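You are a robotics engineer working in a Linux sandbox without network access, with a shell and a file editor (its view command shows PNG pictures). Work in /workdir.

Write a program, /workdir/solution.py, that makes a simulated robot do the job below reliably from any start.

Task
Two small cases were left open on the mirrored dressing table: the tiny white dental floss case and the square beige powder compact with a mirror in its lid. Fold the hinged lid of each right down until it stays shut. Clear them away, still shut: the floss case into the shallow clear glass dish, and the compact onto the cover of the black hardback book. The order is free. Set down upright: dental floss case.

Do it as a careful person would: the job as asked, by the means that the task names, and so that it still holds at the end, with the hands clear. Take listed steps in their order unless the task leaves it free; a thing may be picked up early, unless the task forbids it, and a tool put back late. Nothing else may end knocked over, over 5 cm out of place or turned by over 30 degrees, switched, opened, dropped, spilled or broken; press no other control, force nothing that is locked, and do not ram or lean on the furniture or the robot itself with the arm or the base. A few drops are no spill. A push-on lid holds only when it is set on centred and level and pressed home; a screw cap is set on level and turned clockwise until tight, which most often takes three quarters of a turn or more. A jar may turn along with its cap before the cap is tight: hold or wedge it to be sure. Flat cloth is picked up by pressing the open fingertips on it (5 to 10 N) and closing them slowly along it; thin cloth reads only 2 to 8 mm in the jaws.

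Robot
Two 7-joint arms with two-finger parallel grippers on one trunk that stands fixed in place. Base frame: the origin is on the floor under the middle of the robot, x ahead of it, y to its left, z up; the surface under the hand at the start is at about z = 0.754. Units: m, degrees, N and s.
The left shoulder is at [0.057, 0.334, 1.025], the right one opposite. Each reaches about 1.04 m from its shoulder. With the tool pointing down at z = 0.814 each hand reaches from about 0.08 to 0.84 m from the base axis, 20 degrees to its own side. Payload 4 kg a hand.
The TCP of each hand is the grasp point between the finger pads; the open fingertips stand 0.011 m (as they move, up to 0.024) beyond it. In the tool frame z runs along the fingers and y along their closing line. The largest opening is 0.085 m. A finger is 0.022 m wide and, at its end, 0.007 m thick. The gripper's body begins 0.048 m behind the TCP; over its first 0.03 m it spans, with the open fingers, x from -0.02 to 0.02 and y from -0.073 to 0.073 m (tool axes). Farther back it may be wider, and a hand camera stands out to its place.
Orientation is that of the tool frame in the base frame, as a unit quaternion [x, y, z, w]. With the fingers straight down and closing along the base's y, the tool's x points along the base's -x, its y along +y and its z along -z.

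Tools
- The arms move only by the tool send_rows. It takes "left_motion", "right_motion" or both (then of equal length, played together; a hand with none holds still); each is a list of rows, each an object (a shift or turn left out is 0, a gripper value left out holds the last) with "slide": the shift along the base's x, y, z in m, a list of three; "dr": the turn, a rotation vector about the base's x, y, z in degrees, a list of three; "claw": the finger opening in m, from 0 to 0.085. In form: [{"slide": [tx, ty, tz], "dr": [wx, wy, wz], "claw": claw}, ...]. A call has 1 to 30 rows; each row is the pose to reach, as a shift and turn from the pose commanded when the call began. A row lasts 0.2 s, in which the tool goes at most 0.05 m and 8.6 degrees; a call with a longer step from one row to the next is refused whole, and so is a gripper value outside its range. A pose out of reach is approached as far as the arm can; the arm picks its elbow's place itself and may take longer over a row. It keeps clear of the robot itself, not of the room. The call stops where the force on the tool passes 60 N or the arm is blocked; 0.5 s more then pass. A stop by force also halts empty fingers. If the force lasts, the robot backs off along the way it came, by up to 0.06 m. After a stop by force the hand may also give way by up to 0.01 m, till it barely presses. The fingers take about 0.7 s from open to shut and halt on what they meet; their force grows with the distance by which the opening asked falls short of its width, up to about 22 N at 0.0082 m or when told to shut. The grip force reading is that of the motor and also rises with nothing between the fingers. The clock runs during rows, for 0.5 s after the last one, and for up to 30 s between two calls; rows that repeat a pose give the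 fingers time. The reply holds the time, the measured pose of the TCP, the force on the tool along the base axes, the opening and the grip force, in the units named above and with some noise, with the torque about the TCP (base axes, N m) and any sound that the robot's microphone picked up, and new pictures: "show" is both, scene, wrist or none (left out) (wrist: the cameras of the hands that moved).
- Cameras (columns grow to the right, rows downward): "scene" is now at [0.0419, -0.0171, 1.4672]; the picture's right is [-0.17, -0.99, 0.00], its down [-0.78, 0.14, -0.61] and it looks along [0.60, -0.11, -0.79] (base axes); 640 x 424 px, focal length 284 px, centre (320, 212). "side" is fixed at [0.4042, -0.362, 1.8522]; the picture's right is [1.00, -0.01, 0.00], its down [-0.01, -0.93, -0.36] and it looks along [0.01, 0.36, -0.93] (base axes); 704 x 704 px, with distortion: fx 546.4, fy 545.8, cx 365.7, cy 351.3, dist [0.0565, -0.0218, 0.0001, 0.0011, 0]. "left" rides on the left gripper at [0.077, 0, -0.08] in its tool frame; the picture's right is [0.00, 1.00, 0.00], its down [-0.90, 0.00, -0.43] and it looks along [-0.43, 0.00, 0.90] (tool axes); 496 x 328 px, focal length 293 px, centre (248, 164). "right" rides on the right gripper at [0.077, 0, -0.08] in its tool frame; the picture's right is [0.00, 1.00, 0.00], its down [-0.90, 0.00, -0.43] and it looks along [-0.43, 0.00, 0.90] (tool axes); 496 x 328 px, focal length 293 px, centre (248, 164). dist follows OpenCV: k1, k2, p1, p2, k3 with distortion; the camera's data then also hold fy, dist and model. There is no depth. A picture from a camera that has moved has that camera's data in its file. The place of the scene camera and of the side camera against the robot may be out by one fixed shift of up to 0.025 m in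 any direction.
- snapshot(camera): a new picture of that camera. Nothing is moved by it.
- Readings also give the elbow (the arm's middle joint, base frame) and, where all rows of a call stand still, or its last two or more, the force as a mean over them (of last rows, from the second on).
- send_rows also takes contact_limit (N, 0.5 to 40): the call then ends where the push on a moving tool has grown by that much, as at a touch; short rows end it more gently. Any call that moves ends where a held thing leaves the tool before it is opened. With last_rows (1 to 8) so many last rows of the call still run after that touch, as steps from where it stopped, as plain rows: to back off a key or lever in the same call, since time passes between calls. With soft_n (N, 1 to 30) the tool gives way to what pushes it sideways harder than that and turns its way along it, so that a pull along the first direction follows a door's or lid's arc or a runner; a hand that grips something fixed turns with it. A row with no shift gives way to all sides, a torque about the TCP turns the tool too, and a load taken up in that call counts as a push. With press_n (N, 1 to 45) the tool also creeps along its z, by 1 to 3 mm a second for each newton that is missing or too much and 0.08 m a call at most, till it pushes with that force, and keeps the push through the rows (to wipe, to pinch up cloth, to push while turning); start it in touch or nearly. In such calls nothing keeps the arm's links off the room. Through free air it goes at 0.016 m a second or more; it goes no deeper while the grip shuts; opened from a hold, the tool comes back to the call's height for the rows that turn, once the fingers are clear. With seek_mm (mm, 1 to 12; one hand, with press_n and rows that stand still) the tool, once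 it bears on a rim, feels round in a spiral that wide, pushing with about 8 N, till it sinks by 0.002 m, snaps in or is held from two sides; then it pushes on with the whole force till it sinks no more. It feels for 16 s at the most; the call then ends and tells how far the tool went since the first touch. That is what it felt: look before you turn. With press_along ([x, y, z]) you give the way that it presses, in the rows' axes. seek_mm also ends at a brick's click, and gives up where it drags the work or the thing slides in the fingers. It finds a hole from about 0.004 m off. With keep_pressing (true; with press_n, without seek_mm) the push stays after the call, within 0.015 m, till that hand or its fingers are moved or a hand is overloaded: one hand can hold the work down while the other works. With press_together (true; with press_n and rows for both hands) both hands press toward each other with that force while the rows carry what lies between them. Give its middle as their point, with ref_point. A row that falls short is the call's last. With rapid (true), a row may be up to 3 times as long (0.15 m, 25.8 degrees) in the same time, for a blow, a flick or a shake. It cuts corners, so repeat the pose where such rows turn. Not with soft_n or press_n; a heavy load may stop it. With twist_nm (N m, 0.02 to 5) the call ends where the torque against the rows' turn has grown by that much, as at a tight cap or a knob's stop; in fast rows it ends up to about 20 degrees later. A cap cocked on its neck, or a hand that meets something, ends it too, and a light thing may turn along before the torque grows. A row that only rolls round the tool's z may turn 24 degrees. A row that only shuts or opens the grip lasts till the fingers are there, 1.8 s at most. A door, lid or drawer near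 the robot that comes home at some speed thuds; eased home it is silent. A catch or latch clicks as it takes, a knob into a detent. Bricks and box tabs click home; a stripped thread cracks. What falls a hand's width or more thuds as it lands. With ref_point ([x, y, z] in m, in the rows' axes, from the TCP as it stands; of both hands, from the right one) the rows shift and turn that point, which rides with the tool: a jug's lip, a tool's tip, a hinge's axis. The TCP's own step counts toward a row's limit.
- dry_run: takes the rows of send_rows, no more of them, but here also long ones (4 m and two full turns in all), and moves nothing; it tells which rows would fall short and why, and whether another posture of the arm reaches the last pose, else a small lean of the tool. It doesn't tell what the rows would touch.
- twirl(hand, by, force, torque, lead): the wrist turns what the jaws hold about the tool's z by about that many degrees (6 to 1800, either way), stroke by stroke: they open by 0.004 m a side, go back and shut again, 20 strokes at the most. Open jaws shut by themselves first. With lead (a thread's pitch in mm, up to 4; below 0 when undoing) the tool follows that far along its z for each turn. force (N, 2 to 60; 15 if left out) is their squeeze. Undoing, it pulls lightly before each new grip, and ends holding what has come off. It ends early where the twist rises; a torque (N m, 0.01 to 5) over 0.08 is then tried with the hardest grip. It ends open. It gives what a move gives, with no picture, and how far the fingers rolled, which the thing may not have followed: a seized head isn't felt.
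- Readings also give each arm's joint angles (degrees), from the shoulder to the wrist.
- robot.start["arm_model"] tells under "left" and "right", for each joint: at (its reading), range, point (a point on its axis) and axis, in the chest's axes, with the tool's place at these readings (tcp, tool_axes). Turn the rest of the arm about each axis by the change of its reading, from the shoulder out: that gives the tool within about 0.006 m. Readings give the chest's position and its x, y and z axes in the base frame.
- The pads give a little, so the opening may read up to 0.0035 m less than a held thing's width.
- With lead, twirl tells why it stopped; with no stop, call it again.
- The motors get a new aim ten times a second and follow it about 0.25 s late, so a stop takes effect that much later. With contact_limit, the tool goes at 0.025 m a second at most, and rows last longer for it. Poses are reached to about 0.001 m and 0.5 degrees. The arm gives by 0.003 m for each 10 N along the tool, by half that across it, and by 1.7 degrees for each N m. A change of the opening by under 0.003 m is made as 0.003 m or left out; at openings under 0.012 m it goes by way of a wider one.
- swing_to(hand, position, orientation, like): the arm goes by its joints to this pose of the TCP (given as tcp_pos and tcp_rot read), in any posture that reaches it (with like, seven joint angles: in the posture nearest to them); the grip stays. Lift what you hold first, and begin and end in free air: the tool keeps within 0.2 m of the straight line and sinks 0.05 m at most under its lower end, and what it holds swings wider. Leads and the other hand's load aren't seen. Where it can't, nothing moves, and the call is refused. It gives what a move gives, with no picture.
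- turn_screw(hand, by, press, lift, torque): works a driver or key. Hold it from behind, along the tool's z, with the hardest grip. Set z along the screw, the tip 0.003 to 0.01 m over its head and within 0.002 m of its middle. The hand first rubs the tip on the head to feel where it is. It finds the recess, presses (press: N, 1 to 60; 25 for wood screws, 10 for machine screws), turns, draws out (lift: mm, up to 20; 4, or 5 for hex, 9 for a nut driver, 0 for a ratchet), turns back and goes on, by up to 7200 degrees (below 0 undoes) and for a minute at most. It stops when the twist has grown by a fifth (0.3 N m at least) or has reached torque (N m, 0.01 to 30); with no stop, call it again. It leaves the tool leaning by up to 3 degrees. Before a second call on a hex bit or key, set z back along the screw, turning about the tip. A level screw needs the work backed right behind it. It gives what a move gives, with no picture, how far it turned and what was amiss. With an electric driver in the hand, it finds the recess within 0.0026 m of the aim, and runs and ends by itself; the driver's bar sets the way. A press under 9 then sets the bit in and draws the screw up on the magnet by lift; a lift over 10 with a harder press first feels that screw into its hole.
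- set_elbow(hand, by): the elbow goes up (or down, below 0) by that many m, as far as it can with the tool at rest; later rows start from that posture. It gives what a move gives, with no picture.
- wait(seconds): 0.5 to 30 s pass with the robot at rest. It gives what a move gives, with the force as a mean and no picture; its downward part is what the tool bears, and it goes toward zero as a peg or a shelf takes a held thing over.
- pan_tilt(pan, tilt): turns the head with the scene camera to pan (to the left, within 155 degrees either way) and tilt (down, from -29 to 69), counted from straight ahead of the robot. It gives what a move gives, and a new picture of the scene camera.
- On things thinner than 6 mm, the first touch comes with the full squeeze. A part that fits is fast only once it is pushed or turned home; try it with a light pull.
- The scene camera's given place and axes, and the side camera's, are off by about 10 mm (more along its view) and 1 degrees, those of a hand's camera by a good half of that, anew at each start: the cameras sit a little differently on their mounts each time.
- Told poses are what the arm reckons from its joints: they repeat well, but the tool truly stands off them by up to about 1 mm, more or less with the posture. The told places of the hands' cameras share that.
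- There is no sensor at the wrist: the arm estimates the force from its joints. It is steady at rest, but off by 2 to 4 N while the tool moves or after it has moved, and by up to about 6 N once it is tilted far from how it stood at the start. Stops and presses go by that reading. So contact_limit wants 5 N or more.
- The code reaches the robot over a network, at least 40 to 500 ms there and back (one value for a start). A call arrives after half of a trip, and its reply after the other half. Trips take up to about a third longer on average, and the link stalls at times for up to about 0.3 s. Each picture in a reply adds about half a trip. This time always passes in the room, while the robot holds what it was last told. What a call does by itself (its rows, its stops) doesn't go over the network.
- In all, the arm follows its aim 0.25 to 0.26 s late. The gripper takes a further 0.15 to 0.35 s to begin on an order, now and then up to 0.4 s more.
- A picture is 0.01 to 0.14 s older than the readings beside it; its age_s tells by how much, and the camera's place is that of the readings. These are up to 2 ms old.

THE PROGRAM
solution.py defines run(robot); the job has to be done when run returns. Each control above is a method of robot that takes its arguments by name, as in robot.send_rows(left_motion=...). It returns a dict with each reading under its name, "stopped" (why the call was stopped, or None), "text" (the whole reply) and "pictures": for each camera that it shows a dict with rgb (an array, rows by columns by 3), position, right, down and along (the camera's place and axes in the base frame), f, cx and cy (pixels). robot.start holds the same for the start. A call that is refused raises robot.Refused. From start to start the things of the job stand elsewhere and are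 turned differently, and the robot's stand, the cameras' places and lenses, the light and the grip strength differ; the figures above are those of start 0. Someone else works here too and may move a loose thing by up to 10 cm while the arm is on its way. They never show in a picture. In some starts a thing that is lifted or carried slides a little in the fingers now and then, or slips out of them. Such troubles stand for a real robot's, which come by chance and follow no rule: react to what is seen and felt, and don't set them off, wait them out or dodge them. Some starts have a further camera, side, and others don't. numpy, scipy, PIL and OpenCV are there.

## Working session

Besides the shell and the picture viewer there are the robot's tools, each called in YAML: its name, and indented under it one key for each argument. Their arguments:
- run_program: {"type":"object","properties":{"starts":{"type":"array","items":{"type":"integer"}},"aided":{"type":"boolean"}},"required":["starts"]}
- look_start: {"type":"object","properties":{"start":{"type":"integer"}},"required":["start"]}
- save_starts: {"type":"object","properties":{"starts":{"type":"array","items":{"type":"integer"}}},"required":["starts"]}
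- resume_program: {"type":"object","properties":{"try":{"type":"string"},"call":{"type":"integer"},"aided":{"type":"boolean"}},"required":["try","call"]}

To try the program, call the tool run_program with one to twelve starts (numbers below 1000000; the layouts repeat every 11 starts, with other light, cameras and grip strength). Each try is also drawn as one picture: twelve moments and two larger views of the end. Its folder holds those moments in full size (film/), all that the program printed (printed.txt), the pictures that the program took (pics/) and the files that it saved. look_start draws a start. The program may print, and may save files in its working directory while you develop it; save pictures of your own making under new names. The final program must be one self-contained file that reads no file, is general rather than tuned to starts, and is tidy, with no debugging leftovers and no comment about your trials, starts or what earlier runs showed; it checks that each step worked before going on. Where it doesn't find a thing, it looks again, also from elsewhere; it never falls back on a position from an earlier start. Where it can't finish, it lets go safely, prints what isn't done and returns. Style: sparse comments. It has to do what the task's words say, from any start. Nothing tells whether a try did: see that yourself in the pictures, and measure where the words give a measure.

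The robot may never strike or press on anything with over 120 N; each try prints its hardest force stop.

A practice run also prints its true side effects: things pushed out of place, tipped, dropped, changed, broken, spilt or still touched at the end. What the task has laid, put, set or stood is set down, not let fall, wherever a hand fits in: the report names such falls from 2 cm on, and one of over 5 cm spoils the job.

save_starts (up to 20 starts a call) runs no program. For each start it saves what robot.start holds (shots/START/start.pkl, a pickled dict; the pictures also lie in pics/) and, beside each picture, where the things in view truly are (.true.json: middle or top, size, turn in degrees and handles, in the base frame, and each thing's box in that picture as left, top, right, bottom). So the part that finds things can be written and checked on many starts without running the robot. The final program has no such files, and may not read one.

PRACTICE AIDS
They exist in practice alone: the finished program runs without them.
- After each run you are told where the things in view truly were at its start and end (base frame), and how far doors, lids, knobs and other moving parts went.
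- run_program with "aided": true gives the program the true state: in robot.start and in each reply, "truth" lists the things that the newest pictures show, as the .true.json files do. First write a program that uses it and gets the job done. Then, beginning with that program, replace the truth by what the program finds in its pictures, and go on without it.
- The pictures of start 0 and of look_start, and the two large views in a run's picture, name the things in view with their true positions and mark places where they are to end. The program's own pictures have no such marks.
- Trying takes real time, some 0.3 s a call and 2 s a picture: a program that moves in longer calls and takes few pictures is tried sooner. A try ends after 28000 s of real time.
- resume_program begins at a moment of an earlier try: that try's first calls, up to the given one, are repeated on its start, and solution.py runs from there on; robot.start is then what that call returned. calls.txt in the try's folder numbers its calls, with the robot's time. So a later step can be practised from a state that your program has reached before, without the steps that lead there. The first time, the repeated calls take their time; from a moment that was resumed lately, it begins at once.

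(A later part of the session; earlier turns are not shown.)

View /workdir/v/a.png

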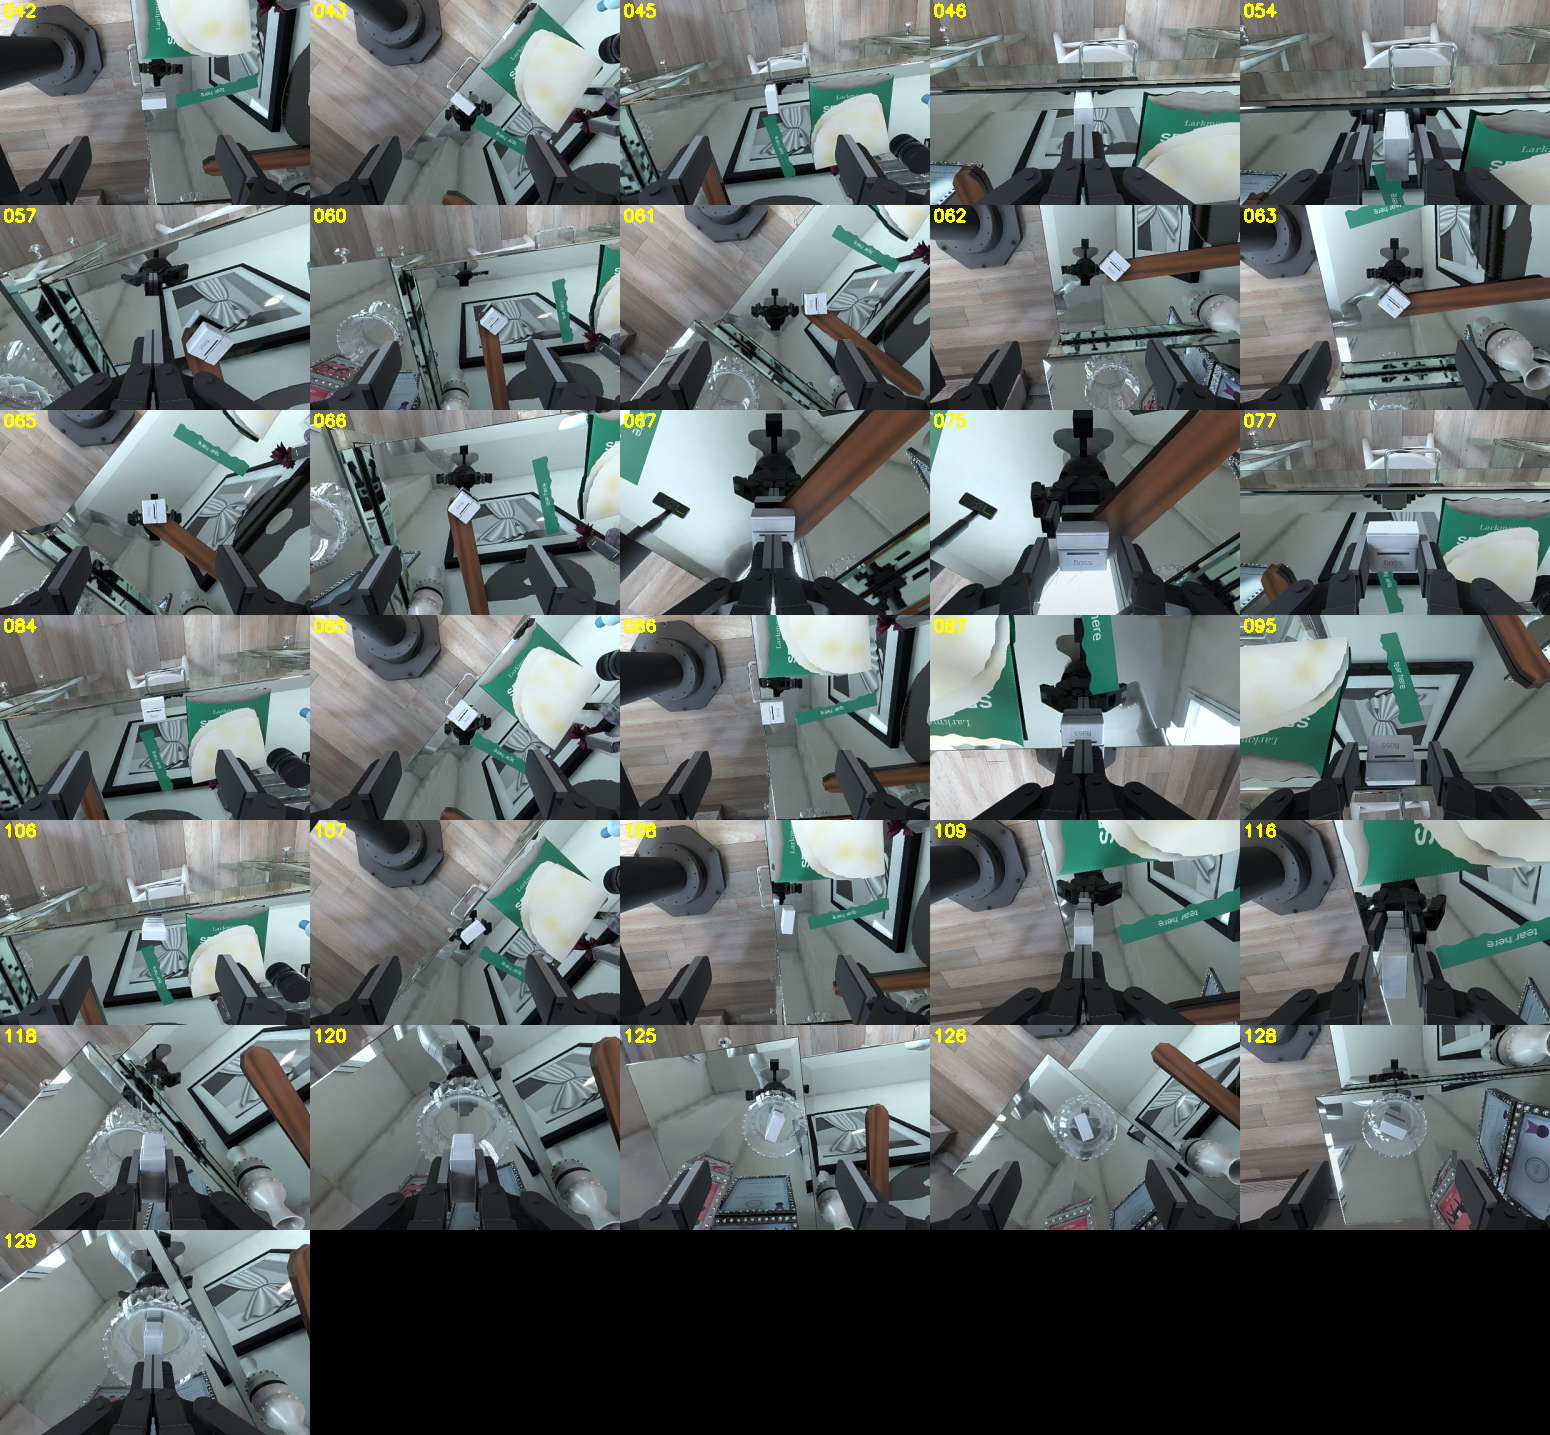

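View /workdir/v/b.png

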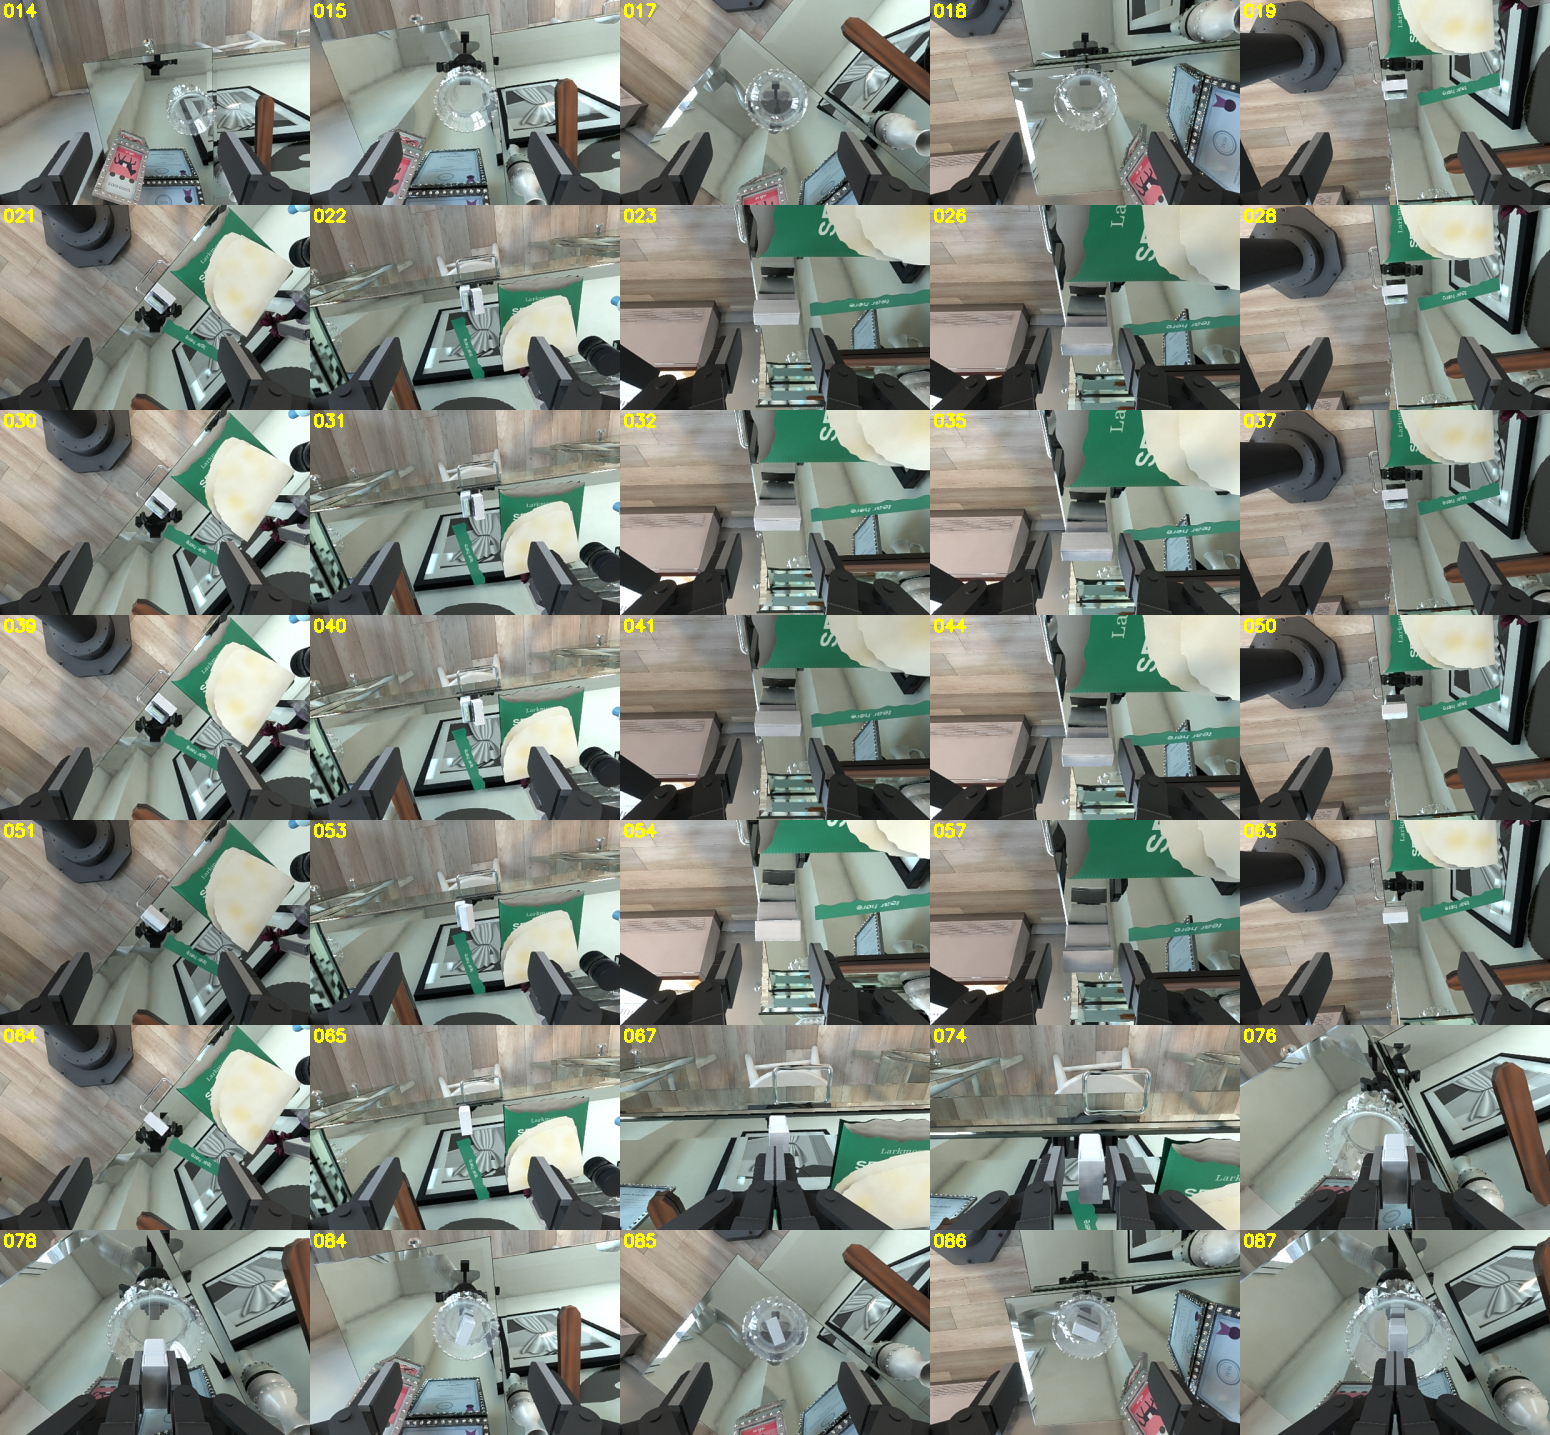

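run_program:
  starts: [1301,1302,1303,1304,1305,1306,1307,1308,1309,1310,1311]
  aided: false

```text
start 1301: the program ran to its end; ended at 513 s after 182 calls; force stops 0; side effects: none; picture: runs/023_start1301/film.png
truly, at the start (base frame, m): floss case lid middle [0.559, -0.046, 0.781], turned to 100.7 degrees (shut 0.0, open 115.0); powder compact lid middle [0.536, 0.416, 0.845], turned to 100.0 degrees (shut 0.0, open 125.0); dental floss case middle [0.566, -0.061, 0.767], turned 25.0 degrees; crystal dish middle [0.663, -0.348, 0.816], turned -5.0 degrees; powder compact middle [0.508, 0.448, 0.805], turned 131.0 degrees; black hardback book middle [0.786, 0.44, 0.878], turned 180.0 degrees; bottle cap middle [0.635, 0.38, 0.932], turned -150.0 degrees; splash mask bottle middle [0.635, 0.38, 0.867], turned -150.0 degrees; jar lid middle [0.666, 0.418, 0.829], turned -90.0 degrees; small glass jar middle [0.666, 0.418, 0.816], turned -90.0 degrees; book cover middle [0.788, 0.44, 0.886], turned to -0.0 degrees (shut 0.0, open 175.0); jar lid middle [0.649, 0.211, 0.774], turned -90.0 degrees; gold bead bracelet middle [0.759, 0.273, 0.839], turned -140.0 degrees; gold beaded ring middle [0.74, 0.212, 0.837], turned 180.0 degrees; black jar middle [0.649, 0.211, 0.766], turned -90.0 degrees; green hardback book middle [0.786, 0.454, 0.852], turned -180.0 degrees
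truly, at the end (base frame, m): floss case lid middle [0.664, -0.347, 0.834], turned to -0.0 degrees (shut 0.0, open 115.0); powder compact lid middle [0.778, 0.455, 0.901], turned to -0.0 degrees (shut 0.0, open 125.0); dental floss case middle [0.664, -0.347, 0.818], turned 150.0 degrees; crystal dish middle [0.663, -0.348, 0.816], turned -5.0 degrees; powder compact middle [0.778, 0.455, 0.892], turned 15.0 degrees; black hardback book middle [0.787, 0.44, 0.878], turned 180.0 degrees; bottle cap middle [0.635, 0.38, 0.932], turned -150.0 degrees; splash mask bottle middle [0.635, 0.38, 0.867], turned -150.0 degrees; jar lid middle [0.666, 0.418, 0.829], turned -90.0 degrees; small glass jar middle [0.666, 0.418, 0.816], turned -90.0 degrees; jar lid middle [0.649, 0.211, 0.774], turned -90.0 degrees; black jar middle [0.649, 0.211, 0.766], turned -90.0 degrees; small picture frame middle [0.683, -0.473, 0.856], turned -121.0 degrees; gold beaded ring middle [0.74, 0.212, 0.837], turned 180.0 degrees; torn mask sachet middle [0.57, 0.105, 0.758], its own corners [[0.64, 0.04, 0.757], [0.644, 0.165, 0.757], [0.503, 0.169, 0.76], [0.497, 0.045, 0.759]], 100% lying open; gold bead bracelet middle [0.759, 0.273, 0.839], turned -140.0 degrees
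truly, parts that move: floss case lid turns from 0 (shut) to 115 (open) degrees: 100.7 at the start, -0 to 100.7 on the way, -0 at the end; powder compact lid turns from 0 (shut) to 125 (open) degrees: 100 at the start, -0 to 100 on the way, -0 at the end; book cover turns from 0 (shut) to 175 (open) degrees: -0 at the start, -0 to -0 on the way, -0 at the end; dressing table top right drawer slides from 0 (shut) to 273 (open) mm: 0 at the start, 0 to 0 on the way, 0 at the end; dressing table wide drawer slides from 0 (shut) to 257 (open) mm: 0 at the start, 0 to 0 on the way, 0 at the end; dressing table second right drawer slides from 0 (shut) to 273 (open) mm: 0 at the start, 0 to 0 on the way, 0 at the end; jewelry box top drawer slides from 0 (shut) to 95 (open) mm: 0 at the start, 0 to 0 on the way, 0 at the end; dressing table top left drawer slides from 0 (shut) to 273 (open) mm: 0 at the start, 0 to 0 on the way, 0 at the end
The floss case is shut and in its place.
The powder compact is shut and in its place.

start 1302: the program ran to its end; ended at 294 s after 110 calls; force stops 0; side effects: none; picture: runs/023_start1302/film.png
truly, at the start (base frame, m): floss case lid middle [0.451, -0.22, 0.781], turned to 100.7 degrees (shut 0.0, open 115.0); powder compact lid middle [0.501, 0.339, 0.845], turned to 100.0 degrees (shut 0.0, open 125.0); dental floss case middle [0.468, -0.224, 0.767], turned 77.0 degrees; crystal dish middle [0.524, -0.379, 0.816], turned 40.0 degrees; powder compact middle [0.467, 0.364, 0.805], turned 144.0 degrees; black hardback book middle [0.736, 0.39, 0.878], turned 180.0 degrees; bottle cap middle [0.585, 0.33, 0.932], turned -150.0 degrees; splash mask bottle middle [0.585, 0.33, 0.867], turned -150.0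 degrees; torn-off sachet strip middle [0.557, -0.064, 0.754], its own corners [[0.604, -0.043, 0.754], [0.499, -0.061, 0.754], [0.497, -0.085, 0.754], [0.62, -0.063, 0.754]], 100% lying open; jar lid middle [0.616, 0.368, 0.829], turned -90.0 degrees; jar lid middle [0.599, 0.161, 0.774], turned -90.0 degrees; gold beaded ring middle [0.69, 0.162, 0.837], turned 180.0 degrees; small glass jar middle [0.616, 0.368, 0.816], turned -90.0 degrees; black jar middle [0.599, 0.161, 0.766], turned -90.0 degrees; torn mask sachet middle [0.52, 0.055, 0.758], its own corners [[0.59, -0.01, 0.757], [0.594, 0.115, 0.757], [0.453, 0.119, 0.76], [0.447, -0.005, 0.759]], 100% lying open; used backing paper middle [0.544, 0.051, 0.763], its own corners [[0.481, 0.093, 0.764], [0.495, 0.095, 0.764], [0.533, -0.001, 0.765], [0.518, -0.003, 0.761]], 58% lying open
truly, at the end (base frame, m): floss case lid middle [0.522, -0.378, 0.834], turned to -0.0 degrees (shut 0.0, open 115.0); powder compact lid middle [0.728, 0.404, 0.901], turned to -0.0 degrees (shut 0.0, open 125.0); dental floss case middle [0.522, -0.378, 0.818], turned 150.0 degrees; crystal dish middle [0.524, -0.379, 0.816], turned 40.0 degrees; powder compact middle [0.729, 0.404, 0.892], turned -165.0 degrees; black hardback book middle [0.737, 0.389, 0.878], turned 180.0 degrees; bottle cap middle [0.585, 0.33, 0.932], turned -150.0 degrees; splash mask bottle middle [0.585, 0.33, 0.867], turned -150.0 degrees; jar lid middle [0.616, 0.368, 0.829], turned -90.0 degrees; small glass jar middle [0.616, 0.368, 0.816], turned -90.0 degrees; book cover middle [0.738, 0.389, 0.886], turned to -0.0 degrees (shut 0.0, open 175.0); jar lid middle [0.599, 0.161, 0.774], turned -90.0 degrees; torn-off sachet strip middle [0.557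, -0.064, 0.754], its own corners [[0.604, -0.043, 0.754], [0.499, -0.061, 0.754], [0.497, -0.085, 0.754], [0.62, -0.063, 0.754]], 100% lying open; jar lid middle [0.565, 0.59, 0.839], turned -90.0 degrees; gold bead bracelet middle [0.709, 0.223, 0.839], turned -140.0 degrees; gold beaded ring middle [0.69, 0.162, 0.837], turned 180.0 degrees
truly, parts that move: floss case lid turns from 0 (shut) to 115 (open) degrees: 100.7 at the start, -0 to 100.7 on the way, -0 at the end; powder compact lid turns from 0 (shut) to 125 (open) degrees: 100 at the start, -0 to 100 on the way, -0 at the end; book cover turns from 0 (shut) to 175 (open) degrees: -0 at the start, -0 to -0 on the way, -0 at the end; dressing table top right drawer slides from 0 (shut) to 273 (open) mm: 0 at the start, 0 to 0 on the way, 0 at the end; dressing table wide drawer slides from 0 (shut) to 257 (open) mm: 0 at the start, 0 to 0 on the way, 0 at the end; dressing table second right drawer slides from 0 (shut) to 273 (open) mm: 0 at the start, 0 to 0 on the way, 0 at the end; jewelry box top drawer slides from 0 (shut) to 95 (open) mm: 0 at the start, 0 to 0 on the way, 0 at the end; dressing table top left drawer slides from 0 (shut) to 273 (open) mm: 0 at the start, 0 to 0 on the way, 0 at the end
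The floss case is shut and in its place.
The powder compact is shut and in its place.

start 1303: the program ran to its end; ended at 344 s after 122 calls; force stops 0; side effects: none; picture: runs/023_start1303/film.png
truly, at the start (base frame, m): floss case lid middle [0.51, -0.162, 0.781], turned to 100.7 degrees (shut 0.0, open 115.0); powder compact lid middle [0.568, 0.306, 0.845], turned to 100.0 degrees (shut 0.0, open 125.0); dental floss case middle [0.507, -0.145, 0.767], turned -168.0 degrees; crystal dish middle [0.524, -0.432, 0.816], turned -52.0 degrees; powder compact middle [0.53, 0.325, 0.805], turned 153.0 degrees; black hardback book middle [0.787, 0.389, 0.878], turned 180.0 degrees; bottle cap middle [0.636, 0.33, 0.932], turned -150.0 degrees; splash mask bottle middle [0.636, 0.33, 0.867], turned -150.0 degrees; torn-off sachet strip middle [0.607, -0.064, 0.754], its own corners [[0.654, -0.044, 0.754], [0.549, -0.062, 0.754], [0.547, -0.085, 0.754], [0.67, -0.063, 0.754]], 100% lying open; jar lid middle [0.666, 0.368, 0.829], turned -90.0 degrees; small glass jar middle [0.666, 0.368, 0.816], turned -90.0 degrees; jar lid middle [0.649, 0.16, 0.774], turned -90.0 degrees; wooden incense holder middle [0.712, -0.197, 0.763], turned -177.0 degrees; gold beaded ring middle [0.74, 0.162, 0.837], turned 180.0 degrees; black jar middle [0.649, 0.16, 0.766], turned -90.0 degrees; gold bead bracelet middle [0.759, 0.223, 0.839], turned -140.0 degrees
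truly, at the end (base frame, m): floss case lid middle [0.524, -0.432, 0.834], turned to -0.0 degrees (shut 0.0, open 115.0); powder compact lid middle [0.778, 0.405, 0.901], turned to -0.0 degrees (shut 0.0, open 125.0); dental floss case middle [0.524, -0.432, 0.818], turned 150.0 degrees; crystal dish middle [0.524, -0.432, 0.816], turned -52.0 degrees; powder compact middle [0.779, 0.405, 0.892], turned -165.0 degrees; black hardback book middle [0.787, 0.389, 0.878], turned 180.0 degrees; bottle cap middle [0.636, 0.33, 0.932], turned -150.0 degrees; splash mask bottle middle [0.636, 0.33, 0.867], turned -150.0 degrees; jar lid middle [0.666, 0.368, 0.829], turned -90.0 degrees; small glass jar middle [0.666, 0.368, 0.816], turned -90.0 degrees; torn-off sachet strip middle [0.607, -0.064, 0.754], its own corners [[0.654, -0.044, 0.754], [0.549, -0.062, 0.754], [0.547, -0.085, 0.754], [0.67, -0.063, 0.754]], 100% lying open; bamboo stirrer middle [0.491, 0.61, 0.803], turned 3.0 degrees; jar lid middle [0.615, 0.59, 0.839], turned -90.0 degrees; jar lid middle [0.649, 0.16, 0.774], turned -90.0 degrees; book cover middle [0.788, 0.389, 0.886], turned to -0.0 degrees (shut 0.0, open 175.0); black jar middle [0.649, 0.16, 0.766], turned -90.0 degrees
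truly, parts that move: floss case lid turns from 0 (shut) to 115 (open) degrees: 100.7 at the start, -0 to 101.3 on the way, -0 at the end; powder compact lid turns from 0 (shut) to 125 (open) degrees: 100 at the start, -0 to 100 on the way, -0 at the end; book cover turns from 0 (shut) to 175 (open) degrees: -0 at the start, -0 to -0 on the way, -0 at the end; dressing table wide drawer slides from 0 (shut) to 257 (open) mm: 0 at the start, 0 to 0 on the way, 0 at the end; dressing table top right drawer slides from 0 (shut) to 273 (open) mm: 0 at the start, 0 to 0 on the way, 0 at the end; dressing table second right drawer slides from 0 (shut) to 273 (open) mm: 0 at the start, 0 to 0 on the way, 0 at the end; jewelry box top drawer slides from 0 (shut) to 95 (open) mm: 0 at the start, 0 to 0 on the way, 0 at the end; dressing table top left drawer slides from 0 (shut) to 273 (open) mm: 0 at the start, 0 to 0 on the way, 0 at the end
The floss case is shut and in its place.
The powder compact is shut and in its place.

start 1304: the program ran to its end; ended at 300 s after 111 calls; force stops 0; side effects: none; picture: runs/023_start1304/film.png
truly, at the start (base frame, m): floss case lid middle [0.528, -0.087, 0.781], turned to 100.7 degrees (shut 0.0, open 115.0); powder compact lid middle [0.518, 0.378, 0.845], turned to 100.0 degrees (shut 0.0, open 125.0); dental floss case middle [0.527, -0.104, 0.767], turned -4.0 degrees; crystal dish middle [0.498, -0.436, 0.816], turned -178.0 degrees; powder compact middle [0.49, 0.346, 0.805], turned -131.0 degrees; black hardback book middle [0.737, 0.389, 0.878], turned 180.0 degrees; bottle cap middle [0.586, 0.33, 0.932], turned -150.0 degrees; splash mask bottle middle [0.586, 0.33, 0.867], turned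 -150.0 degrees; torn-off sachet strip middle [0.557, -0.064, 0.754], its own corners [[0.604, -0.044, 0.754], [0.499, -0.062, 0.754], [0.497, -0.085, 0.754], [0.62, -0.063, 0.754]], 100% lying open; used backing paper middle [0.544, 0.051, 0.763], its own corners [[0.481, 0.093, 0.764], [0.495, 0.095, 0.764], [0.533, -0.001, 0.765], [0.518, -0.003, 0.761]], 58% lying open; torn mask sachet middle [0.52, 0.055, 0.758], its own corners [[0.59, -0.01, 0.757], [0.594, 0.115, 0.757], [0.453, 0.119, 0.76], [0.447, -0.005, 0.759]], 100% lying open; flower stopper middle [0.691, 0.066, 0.851], turned -128.0 degrees; jar lid middle [0.616, 0.368, 0.829], turned -90.0 degrees; small glass jar middle [0.616, 0.368, 0.816], turned -90.0 degrees; jar lid middle [0.599, 0.16, 0.774], turned -90.0 degrees; wooden incense holder middle [0.662, -0.197, 0.763], turned -177.0 degrees
truly, at the end (base frame, m): floss case lid middle [0.499, -0.437, 0.834], turned to -0.0 degrees (shut 0.0, open 115.0); powder compact lid middle [0.729, 0.404, 0.901], turned to -0.0 degrees (shut 0.0, open 125.0); dental floss case middle [0.499, -0.437, 0.818], turned -30.0 degrees; crystal dish middle [0.498, -0.436, 0.816], turned -178.0 degrees; powder compact middle [0.729, 0.404, 0.892], turned -166.0 degrees; black hardback book middle [0.737, 0.389, 0.878], turned 180.0 degrees; bottle cap middle [0.586, 0.33, 0.932], turned -150.0 degrees; splash mask bottle middle [0.586, 0.33, 0.867], turned -150.0 degrees; jar lid middle [0.616, 0.368, 0.829], turned -90.0 degrees; small glass jar middle [0.616, 0.368, 0.816], turned -90.0 degrees; book cover middle [0.738, 0.389, 0.886], turned to -0.0 degrees (shut 0.0, open 175.0); torn-off sachet strip middle [0.557, -0.064, 0.754], its own corners [[0.604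, -0.044, 0.754], [0.499, -0.062, 0.754], [0.497, -0.085, 0.754], [0.62, -0.063, 0.754]], 100% lying open; jar lid middle [0.599, 0.16, 0.774], turned -90.0 degrees; jar lid middle [0.565, 0.59, 0.839], turned -90.0 degrees; gold bead bracelet middle [0.709, 0.223, 0.839], turned -140.0 degrees; gold beaded ring middle [0.69, 0.162, 0.837], turned 180.0 degrees
truly, parts that move: floss case lid turns from 0 (shut) to 115 (open) degrees: 100.7 at the start, -0 to 101.1 on the way, -0 at the end; powder compact lid turns from 0 (shut) to 125 (open) degrees: 100 at the start, -0 to 100 on the way, -0 at the end; book cover turns from 0 (shut) to 175 (open) degrees: -0 at the start, -0 to -0 on the way, -0 at the end; dressing table top right drawer slides from 0 (shut) to 273 (open) mm: 0 at the start, 0 to 0 on the way, 0 at the end; dressing table wide drawer slides from 0 (shut) to 257 (open) mm: 0 at the start, 0 to 0 on the way, 0 at the end; dressing table second right drawer slides from 0 (shut) to 273 (open) mm: 0 at the start, 0 to 0 on the way, 0 at the end; jewelry box top drawer slides from 0 (shut) to 95 (open) mm: 0 at the start, 0 to 0 on the way, 0 at the end; dressing table top left drawer slides from 0 (shut) to 273 (open) mm: 0 at the start, 0 to 0 on the way, 0 at the end
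The floss case is shut and in its place.
The powder compact is shut and in its place.

start 1305: the program ran to its end; ended at 313 s after 120 calls; force stops 0; side effects: none; picture: runs/023_start1305/film.png
truly, at the start (base frame, m): floss case lid middle [0.504, -0.165, 0.781], turned to 100.7 degrees (shut 0.0, open 115.0); powder compact lid middle [0.579, 0.285, 0.845], turned to 100.0 degrees (shut 0.0, open 125.0); dental floss case middle [0.516, -0.177, 0.767], turned 44.0 degrees; crystal dish middle [0.504, -0.557, 0.816], turned -105.0 degrees; powder compact middle [0.537, 0.293, 0.805], turned 169.0 degrees; black hardback book middle [0.786, 0.339, 0.878], turned 180.0 degrees; bottle cap middle [0.635, 0.28, 0.932], turned -150.0 degrees; torn-off sachet strip middle [0.607, -0.114, 0.754], its own corners [[0.654, -0.094, 0.754], [0.549, -0.112, 0.754], [0.547, -0.135, 0.754], [0.67, -0.113, 0.754]], 100% lying open; splash mask bottle middle [0.635, 0.28, 0.867], turned -150.0 degrees; torn mask sachet middle [0.57, 0.005, 0.758], its own corners [[0.64, -0.06, 0.757], [0.644, 0.065, 0.757], [0.503, 0.069, 0.76], [0.497, -0.055, 0.759]], 100% lying open; used backing paper middle [0.594, 0.001, 0.763], its own corners [[0.531, 0.043, 0.764], [0.545, 0.045, 0.764], [0.583, -0.051, 0.765], [0.568, -0.053, 0.761]], 58% lying open; jar lid middle [0.666, 0.318, 0.829], turned -90.0 degrees; flower stopper middle [0.741, 0.016, 0.851], turned -128.0 degrees; small glass jar middle [0.666, 0.318, 0.816], turned -90.0 degrees; jar lid middle [0.649, 0.11, 0.774], turned -90.0 degrees; wooden incense holder middle [0.712, -0.247, 0.763], turned -177.0 degrees
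truly, at the end (base frame, m): floss case lid middle [0.502, -0.556, 0.834], turned to -0.0 degrees (shut 0.0, open 115.0); powder compact lid middle [0.779, 0.355, 0.901], turned to -0.0 degrees (shut 0.0, open 125.0); dental floss case middle [0.502, -0.556, 0.818], turned 150.0 degrees; crystal dish middle [0.504, -0.557, 0.816], turned -105.0 degrees; powder compact middle [0.78, 0.355, 0.892], turned -165.0 degrees; black hardback book middle [0.787, 0.339, 0.878], turned 180.0 degrees; bottle cap middle [0.635, 0.28, 0.932], turned -150.0 degrees; splash mask bottle middle [0.635, 0.28, 0.867], turned -150.0 degrees; jar lid middle [0.666, 0.318, 0.829], turned -90.0 degrees; small glass jar middle [0.666, 0.318, 0.816], turned -90.0 degrees; bamboo stirrer middle [0.491, 0.56, 0.803], turned 3.0 degrees; jar lid middle [0.615, 0.54, 0.839], turned -90.0 degrees; torn-off sachet strip middle [0.607, -0.114, 0.754], its own corners [[0.654, -0.094, 0.754], [0.549, -0.112, 0.754], [0.547, -0.135, 0.754], [0.67, -0.113, 0.754]], 100% lying open; clay mask jar middle [0.615, 0.54, 0.821], turned -90.0 degrees; mask brush middle [0.48, 0.615, 0.804], turned -4.0 degrees; book cover middle [0.788, 0.339, 0.886], turned to -0.0 degrees (shut 0.0, open 175.0)
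truly, parts that move: floss case lid turns from 0 (shut) to 115 (open) degrees: 100.7 at the start, -0 to 100.7 on the way, -0 at the end; powder compact lid turns from 0 (shut) to 125 (open) degrees: 100 at the start, -0 to 100 on the way, -0 at the end; book cover turns from 0 (shut) to 175 (open) degrees: -0 at the start, -0 to -0 on the way, -0 at the end; dressing table top right drawer slides from 0 (shut) to 273 (open) mm: 0 at the start, 0 to 0 on the way, 0 at the end; dressing table wide drawer slides from 0 (shut) to 257 (open) mm: 0 at the start, 0 to 0 on the way, 0 at the end; dressing table second right drawer slides from 0 (shut) to 273 (open) mm: 0 at the start, 0 to 0 on the way, 0 at the end; jewelry box top drawer slides from 0 (shut) to 95 (open) mm: 0 at the start, 0 to 0 on the way, 0 at the end; dressing table top left drawer slides from 0 (shut) to 273 (open) mm: 0 at the start, 0 to 0 on the way, 0 at the end
The floss case is shut and in its place.
The powder compact is shut and in its place.

start 1306: the program ran to its end; ended at 314 s after 119 calls; force stops 0; side effects: none; picture: runs/023_start1306/film.png
truly, at the start (base frame, m): floss case lid middle [0.543, -0.13, 0.781], turned to 100.7 degrees (shut 0.0, open 115.0); powder compact lid middle [0.569, 0.299, 0.845], turned to 100.0 degrees (shut 0.0, open 125.0); dental floss case middle [0.542, -0.147, 0.767], turned -3.0 degrees; crystal dish middle [0.501, -0.45, 0.816], turned -91.0 degrees; powder compact middle [0.545, 0.334, 0.805], turned 124.0 degrees; black hardback book middle [0.787, 0.389, 0.878], turned 180.0 degrees; bottle cap middle [0.636, 0.33, 0.932], turned -150.0 degrees; splash mask bottle middle [0.636, 0.33, 0.867], turned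 -150.0 degrees; jar lid middle [0.666, 0.368, 0.829], turned -90.0 degrees; small glass jar middle [0.666, 0.368, 0.816], turned -90.0 degrees; jar lid middle [0.649, 0.16, 0.774], turned -90.0 degrees; black jar middle [0.649, 0.16, 0.766], turned -90.0 degrees; gold bead bracelet middle [0.759, 0.223, 0.839], turned -140.0 degrees; gold beaded ring middle [0.74, 0.162, 0.837], turned 180.0 degrees; book cover middle [0.788, 0.389, 0.886], turned to -0.0 degrees (shut 0.0, open 175.0); torn mask sachet middle [0.57, 0.055, 0.758], its own corners [[0.64, -0.01, 0.757], [0.644, 0.115, 0.757], [0.503, 0.119, 0.76], [0.497, -0.005, 0.759]], 100% lying open
truly, at the end (base frame, m): floss case lid middle [0.501, -0.45, 0.834], turned to -0.0 degrees (shut 0.0, open 115.0); powder compact lid middle [0.781, 0.403, 0.901], turned to -0.0 degrees (shut 0.0, open 125.0); dental floss case middle [0.501, -0.45, 0.818], turned -30.0 degrees; crystal dish middle [0.501, -0.45, 0.816], turned -91.0 degrees; powder compact middle [0.781, 0.403, 0.892], turned 105.0 degrees; black hardback book middle [0.787, 0.389, 0.878], turned 180.0 degrees; bottle cap middle [0.636, 0.33, 0.932], turned -150.0 degrees; splash mask bottle middle [0.636, 0.33, 0.867], turned -150.0 degrees; jar lid middle [0.666, 0.368, 0.829], turned -90.0 degrees; small glass jar middle [0.666, 0.368, 0.816], turned -90.0 degrees; torn-off sachet strip middle [0.607, -0.064, 0.754], its own corners [[0.654, -0.044, 0.754], [0.549, -0.062, 0.754], [0.547, -0.085, 0.754], [0.67, -0.063, 0.754]], 100% lying open; bamboo stirrer middle [0.491, 0.61, 0.803], turned 3.0 degrees; jar lid middle [0.615, 0.59, 0.839], turned -90.0 degrees; jar lid middle [0.649, 0.16, 0.774], turned -90.0 degrees; book cover middle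 [0.788, 0.389, 0.886], turned to -0.0 degrees (shut 0.0, open 175.0); black jar middle [0.649, 0.16, 0.766], turned -90.0 degrees
truly, parts that move: floss case lid turns from 0 (shut) to 115 (open) degrees: 100.7 at the start, -0 to 102.9 on the way, -0 at the end; powder compact lid turns from 0 (shut) to 125 (open) degrees: 100 at the start, -0 to 100 on the way, -0 at the end; book cover turns from 0 (shut) to 175 (open) degrees: -0 at the start, -0 to -0 on the way, -0 at the end; dressing table wide drawer slides from 0 (shut) to 257 (open) mm: 0 at the start, 0 to 0 on the way, 0 at the end; dressing table top right drawer slides from 0 (shut) to 273 (open) mm: 0 at the start, 0 to 0 on the way, 0 at the end; dressing table second right drawer slides from 0 (shut) to 273 (open) mm: 0 at the start, 0 to 0 on the way, 0 at the end; jewelry box top drawer slides from 0 (shut) to 95 (open) mm: 0 at the start, 0 to 0 on the way, 0 at the end; dressing table top left drawer slides from 0 (shut) to 273 (open) mm: 0 at the start, 0 to 0 on the way, 0 at the end
The floss case is shut and in its place.
The powder compact is shut and in its place.

start 1307: the program ran to its end; ended at 315 s after 121 calls; force stops 0; side effects: none; picture: runs/023_start1307/film.png
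truly, at the start (base frame, m): floss case lid middle [0.477, -0.286, 0.781], turned to 100.7 degrees (shut 0.0, open 115.0); powder compact lid middle [0.48, 0.22, 0.845], turned to 100.0 degrees (shut 0.0, open 125.0); dental floss case middle [0.494, -0.285, 0.767], turned 94.0 degrees; crystal dish middle [0.496, -0.521, 0.816], turned 1.0 degrees; powder compact middle [0.465, 0.26, 0.805], turned 111.0 degrees; black hardback book middle [0.736, 0.339, 0.878], turned 180.0 degrees; bottle cap middle [0.585, 0.28, 0.932], turned -150.0 degrees; torn-off sachet strip middle [0.557, -0.114, 0.754], its own corners [[0.604, -0.094, 0.754], [0.499, -0.112, 0.754], [0.497, -0.135, 0.754], [0.62, -0.113, 0.754]], 100% lying open; splash mask bottle middle [0.585, 0.28, 0.867], turned -150.0 degrees; wooden incense holder middle [0.662, -0.247, 0.763], turned -177.0 degrees; flower stopper middle [0.691, 0.016, 0.851], turned -128.0 degrees; used backing paper middle [0.544, 0.001, 0.763], its own corners [[0.481, 0.043, 0.764], [0.495, 0.045, 0.764], [0.533, -0.051, 0.765], [0.518, -0.053, 0.761]], 58% lying open; jar lid middle [0.599, 0.11, 0.774], turned -90.0 degrees; torn mask sachet middle [0.52, 0.005, 0.758], its own corners [[0.59, -0.06, 0.757], [0.594, 0.065, 0.757], [0.453, 0.069, 0.76], [0.447, -0.055, 0.759]], 100% lying open; gold beaded ring middle [0.69, 0.112, 0.837], turned 180.0 degrees; jar lid middle [0.616, 0.318, 0.829], turned -90.0 degrees
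truly, at the end (base frame, m): floss case lid middle [0.495, -0.521, 0.834], turned to -0.0 degrees (shut 0.0, open 115.0); powder compact lid middle [0.727, 0.355, 0.901], turned to -0.0 degrees (shut 0.0, open 125.0); dental floss case middle [0.495, -0.521, 0.818], turned 150.0 degrees; crystal dish middle [0.496, -0.521, 0.816], turned 1.0 degrees; powder compact middle [0.727, 0.355, 0.892], turned 15.0 degrees; black hardback book middle [0.737, 0.339, 0.878], turned 180.0 degrees; bottle cap middle [0.585, 0.28, 0.932], turned -150.0 degrees; splash mask bottle middle [0.585, 0.28, 0.867], turned -150.0 degrees; jar lid middle [0.616, 0.318, 0.829], turned -90.0 degrees; small glass jar middle [0.616, 0.318, 0.816], turned -90.0 degrees; jar lid middle [0.565, 0.54, 0.839], turned -90.0 degrees; bamboo stirrer middle [0.441, 0.56, 0.803], turned 3.0 degrees; torn-off sachet strip middle [0.557, -0.114, 0.754], its own corners [[0.604, -0.094, 0.754], [0.499, -0.112, 0.754], [0.497, -0.135, 0.754], [0.62, -0.113, 0.754]], 100% lying open; book cover middle [0.738, 0.339, 0.886], turned to -0.0 degrees (shut 0.0, open 175.0); clay mask jar middle [0.565, 0.54, 0.821], turned -90.0 degrees; green hardback book middle [0.736, 0.353, 0.852], turned -180.0 degrees
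truly, parts that move: floss case lid turns from 0 (shut) to 115 (open) degrees: 100.7 at the start, -0 to 102.8 on the way, -0 at the end; powder compact lid turns from 0 (shut) to 125 (open) degrees: 100 at the start, -0 to 100 on the way, -0 at the end; book cover turns from 0 (shut) to 175 (open) degrees: -0 at the start, -0 to -0 on the way, -0 at the end; dressing table top right drawer slides from 0 (shut) to 273 (open) mm: 0 at the start, 0 to 0 on the way, 0 at the end; dressing table wide drawer slides from 0 (shut) to 257 (open) mm: 0 at the start, 0 to 0 on the way, 0 at the end; dressing table second right drawer slides from 0 (shut) to 273 (open) mm: 0 at the start, 0 to 0 on the way, 0 at the end; jewelry box top drawer slides from 0 (shut) to 95 (open) mm: 0 at the start, 0 to 0 on the way, 0 at the end; dressing table top left drawer slides from 0 (shut) to 273 (open) mm: 0 at the start, 0 to 0 on the way, 0 at the end
The floss case is shut and in its place.
The powder compact is shut and in its place.

start 1308: the program ran to its end; ended at 339 s after 112 calls; force stops 0; side effects: none; picture: runs/023_start1308/film.png
truly, at the start (base frame, m): floss case lid middle [0.521, -0.164, 0.781], turned to 100.7 degrees (shut 0.0, open 115.0); powder compact lid middle [0.504, 0.394, 0.845], turned to 100.0 degrees (shut 0.0, open 125.0); dental floss case middle [0.504, -0.167, 0.767], turned -80.0 degrees; crystal dish middle [0.489, -0.455, 0.816], turned 28.0 degrees; powder compact middle [0.473, 0.365, 0.805], turned -137.0 degrees; black hardback book middle [0.736, 0.339, 0.878], turned 180.0 degrees; bottle cap middle [0.585, 0.28, 0.932], turned -150.0 degrees; splash mask bottle middle [0.585, 0.28, 0.867], turned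 -150.0 degrees; jar lid middle [0.616, 0.318, 0.829], turned -90.0 degrees; small glass jar middle [0.616, 0.318, 0.816], turned -90.0 degrees; torn-off sachet strip middle [0.557, -0.114, 0.754], its own corners [[0.604, -0.094, 0.754], [0.499, -0.112, 0.754], [0.497, -0.135, 0.754], [0.62, -0.113, 0.754]], 100% lying open; torn mask sachet middle [0.52, 0.005, 0.758], its own corners [[0.59, -0.06, 0.757], [0.594, 0.065, 0.757], [0.453, 0.069, 0.76], [0.447, -0.055, 0.759]], 100% lying open; used backing paper middle [0.544, 0.001, 0.763], its own corners [[0.481, 0.043, 0.764], [0.495, 0.045, 0.764], [0.533, -0.051, 0.765], [0.518, -0.053, 0.761]], 58% lying open; flower stopper middle [0.691, 0.016, 0.851], turned -128.0 degrees; book cover middle [0.738, 0.339, 0.886], turned to -0.0 degrees (shut 0.0, open 175.0); jar lid middle [0.565, 0.54, 0.839], turned -90.0 degrees
truly, at the end (base frame, m): floss case lid middle [0.488, -0.456, 0.834], turned to -0.0 degrees (shut 0.0, open 115.0); powder compact lid middle [0.729, 0.354, 0.901], turned to -0.0 degrees (shut 0.0, open 125.0); dental floss case middle [0.488, -0.456, 0.818], turned -30.0 degrees; crystal dish middle [0.489, -0.455, 0.816], turned 28.0 degrees; powder compact middle [0.73, 0.354, 0.892], turned -165.0 degrees; black hardback book middle [0.737, 0.339, 0.878], turned 180.0 degrees; bottle cap middle [0.585, 0.28, 0.932], turned -150.0 degrees; splash mask bottle middle [0.585, 0.28, 0.867], turned -150.0 degrees; jar lid middle [0.616, 0.318, 0.829], turned -90.0 degrees; small glass jar middle [0.616, 0.318, 0.816], turned -90.0 degrees; jar lid middle [0.565, 0.54, 0.839], turned -90.0 degrees; bamboo stirrer middle [0.441, 0.56, 0.803], turned 3.0 degrees; torn-off sachet strip middle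 [0.557, -0.114, 0.754], its own corners [[0.604, -0.094, 0.754], [0.499, -0.112, 0.754], [0.497, -0.135, 0.754], [0.62, -0.113, 0.754]], 100% lying open; book cover middle [0.738, 0.339, 0.886], turned to -0.0 degrees (shut 0.0, open 175.0); clay mask jar middle [0.565, 0.54, 0.821], turned -90.0 degrees; green hardback book middle [0.736, 0.353, 0.852], turned -180.0 degrees
truly, parts that move: floss case lid turns from 0 (shut) to 115 (open) degrees: 100.7 at the start, -0 to 101.4 on the way, -0 at the end; powder compact lid turns from 0 (shut) to 125 (open) degrees: 100 at the start, -0 to 100 on the way, -0 at the end; book cover turns from 0 (shut) to 175 (open) degrees: -0 at the start, -0 to -0 on the way, -0 at the end; dressing table top right drawer slides from 0 (shut) to 273 (open) mm: 0 at the start, 0 to 0 on the way, 0 at the end; dressing table wide drawer slides from 0 (shut) to 257 (open) mm: 0 at the start, 0 to 0 on the way, 0 at the end; dressing table second right drawer slides from 0 (shut) to 273 (open) mm: 0 at the start, 0 to 0 on the way, 0 at the end; jewelry box top drawer slides from 0 (shut) to 95 (open) mm: 0 at the start, 0 to 0 on the way, 0 at the end; dressing table top left drawer slides from 0 (shut) to 273 (open) mm: 0 at the start, 0 to 0 on the way, 0 at the end
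The floss case is shut and in its place.
The powder compact is shut and in its place.

start 1309: the program ran to its end; ended at 338 s after 120 calls; force stops 0; side effects: none; picture: runs/023_start1309/film.png
truly, at the start (base frame, m): floss case lid middle [0.475, -0.16, 0.781], turned to 100.7 degrees (shut 0.0, open 115.0); powder compact lid middle [0.495, 0.336, 0.845], turned to 100.0 degrees (shut 0.0, open 125.0); dental floss case middle [0.491, -0.154, 0.767], turned 109.0 degrees; crystal dish middle [0.57, -0.428, 0.816], turned 104.0 degrees; powder compact middle [0.456, 0.354, 0.805], turned 155.0 degrees; black hardback book middle [0.736, 0.339, 0.878], turned 180.0 degrees; bottle cap middle [0.585, 0.28, 0.932], turned -150.0 degrees; torn-off sachet strip middle [0.557, -0.114, 0.754], its own corners [[0.604, -0.094, 0.754], [0.499, -0.112, 0.754], [0.497, -0.135, 0.754], [0.62, -0.113, 0.754]], 100% lying open; torn mask sachet middle [0.52, 0.005, 0.758], its own corners [[0.59, -0.06, 0.757], [0.594, 0.065, 0.757], [0.453, 0.069, 0.76], [0.447, -0.055, 0.759]], 100% lying open; used backing paper middle [0.544, 0.001, 0.763], its own corners [[0.481, 0.043, 0.764], [0.495, 0.045, 0.764], [0.533, -0.051, 0.765], [0.518, -0.053, 0.761]], 58% lying open; splash mask bottle middle [0.585, 0.28, 0.867], turned -150.0 degrees; flower stopper middle [0.691, 0.016, 0.851], turned -128.0 degrees; jar lid middle [0.616, 0.318, 0.829], turned -90.0 degrees; jar lid middle [0.599, 0.11, 0.774], turned -90.0 degrees; perfume bottle middle [0.694, 0.017, 0.795], turned -128.0 degrees; small glass jar middle [0.616, 0.318, 0.816], turned -90.0 degrees
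truly, at the end (base frame, m): floss case lid middle [0.569, -0.428, 0.834], turned to -0.0 degrees (shut 0.0, open 115.0); powder compact lid middle [0.729, 0.353, 0.901], turned to -0.0 degrees (shut 0.0, open 125.0); dental floss case middle [0.569, -0.428, 0.818], turned 150.0 degrees; crystal dish middle [0.57, -0.428, 0.816], turned 104.0 degrees; powder compact middle [0.729, 0.353, 0.892], turned -165.0 degrees; black hardback book middle [0.737, 0.339, 0.878], turned 180.0 degrees; bottle cap middle [0.585, 0.28, 0.932], turned -150.0 degrees; splash mask bottle middle [0.585, 0.28, 0.867], turned -150.0 degrees; jar lid middle [0.616, 0.318, 0.829], turned -90.0 degrees; small glass jar middle [0.616, 0.318, 0.816], turned -90.0 degrees; jar lid middle [0.565, 0.54, 0.839], turned -90.0 degrees; bamboo stirrer middle [0.441, 0.56, 0.803], turned 3.0 degrees; torn-off sachet strip middle [0.557, -0.114, 0.754], its own corners [[0.604, -0.094, 0.754], [0.499, -0.112, 0.754], [0.497, -0.135, 0.754], [0.62, -0.113, 0.754]], 100% lying open; book cover middle [0.738, 0.339, 0.886], turned to -0.0 degrees (shut 0.0, open 175.0); clay mask jar middle [0.565, 0.54, 0.821], turned -90.0 degrees; green hardback book middle [0.736, 0.353, 0.852], turned -180.0 degrees
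truly, parts that move: floss case lid turns from 0 (shut) to 115 (open) degrees: 100.7 at the start, -0 to 100.8 on the way, -0 at the end; powder compact lid turns from 0 (shut) to 125 (open) degrees: 100 at the start, -0 to 100 on the way, -0 at the end; book cover turns from 0 (shut) to 175 (open) degrees: -0 at the start, -0 to -0 on the way, -0 at the end; dressing table top right drawer slides from 0 (shut) to 273 (open) mm: 0 at the start, 0 to 0 on the way, 0 at the end; dressing table wide drawer slides from 0 (shut) to 257 (open) mm: 0 at the start, 0 to 0 on the way, 0 at the end; dressing table second right drawer slides from 0 (shut) to 273 (open) mm: 0 at the start, 0 to 0 on the way, 0 at the end; jewelry box top drawer slides from 0 (shut) to 95 (open) mm: 0 at the start, 0 to 0 on the way, 0 at the end; dressing table top left drawer slides from 0 (shut) to 273 (open) mm: 0 at the start, 0 to 0 on the way, 0 at the end
The floss case is shut and in its place.
The powder compact is shut and in its place.

start 1310: the program ran to its end; ended at 332 s after 122 calls; force stops 0; side effects: none; picture: runs/023_start1310/film.png
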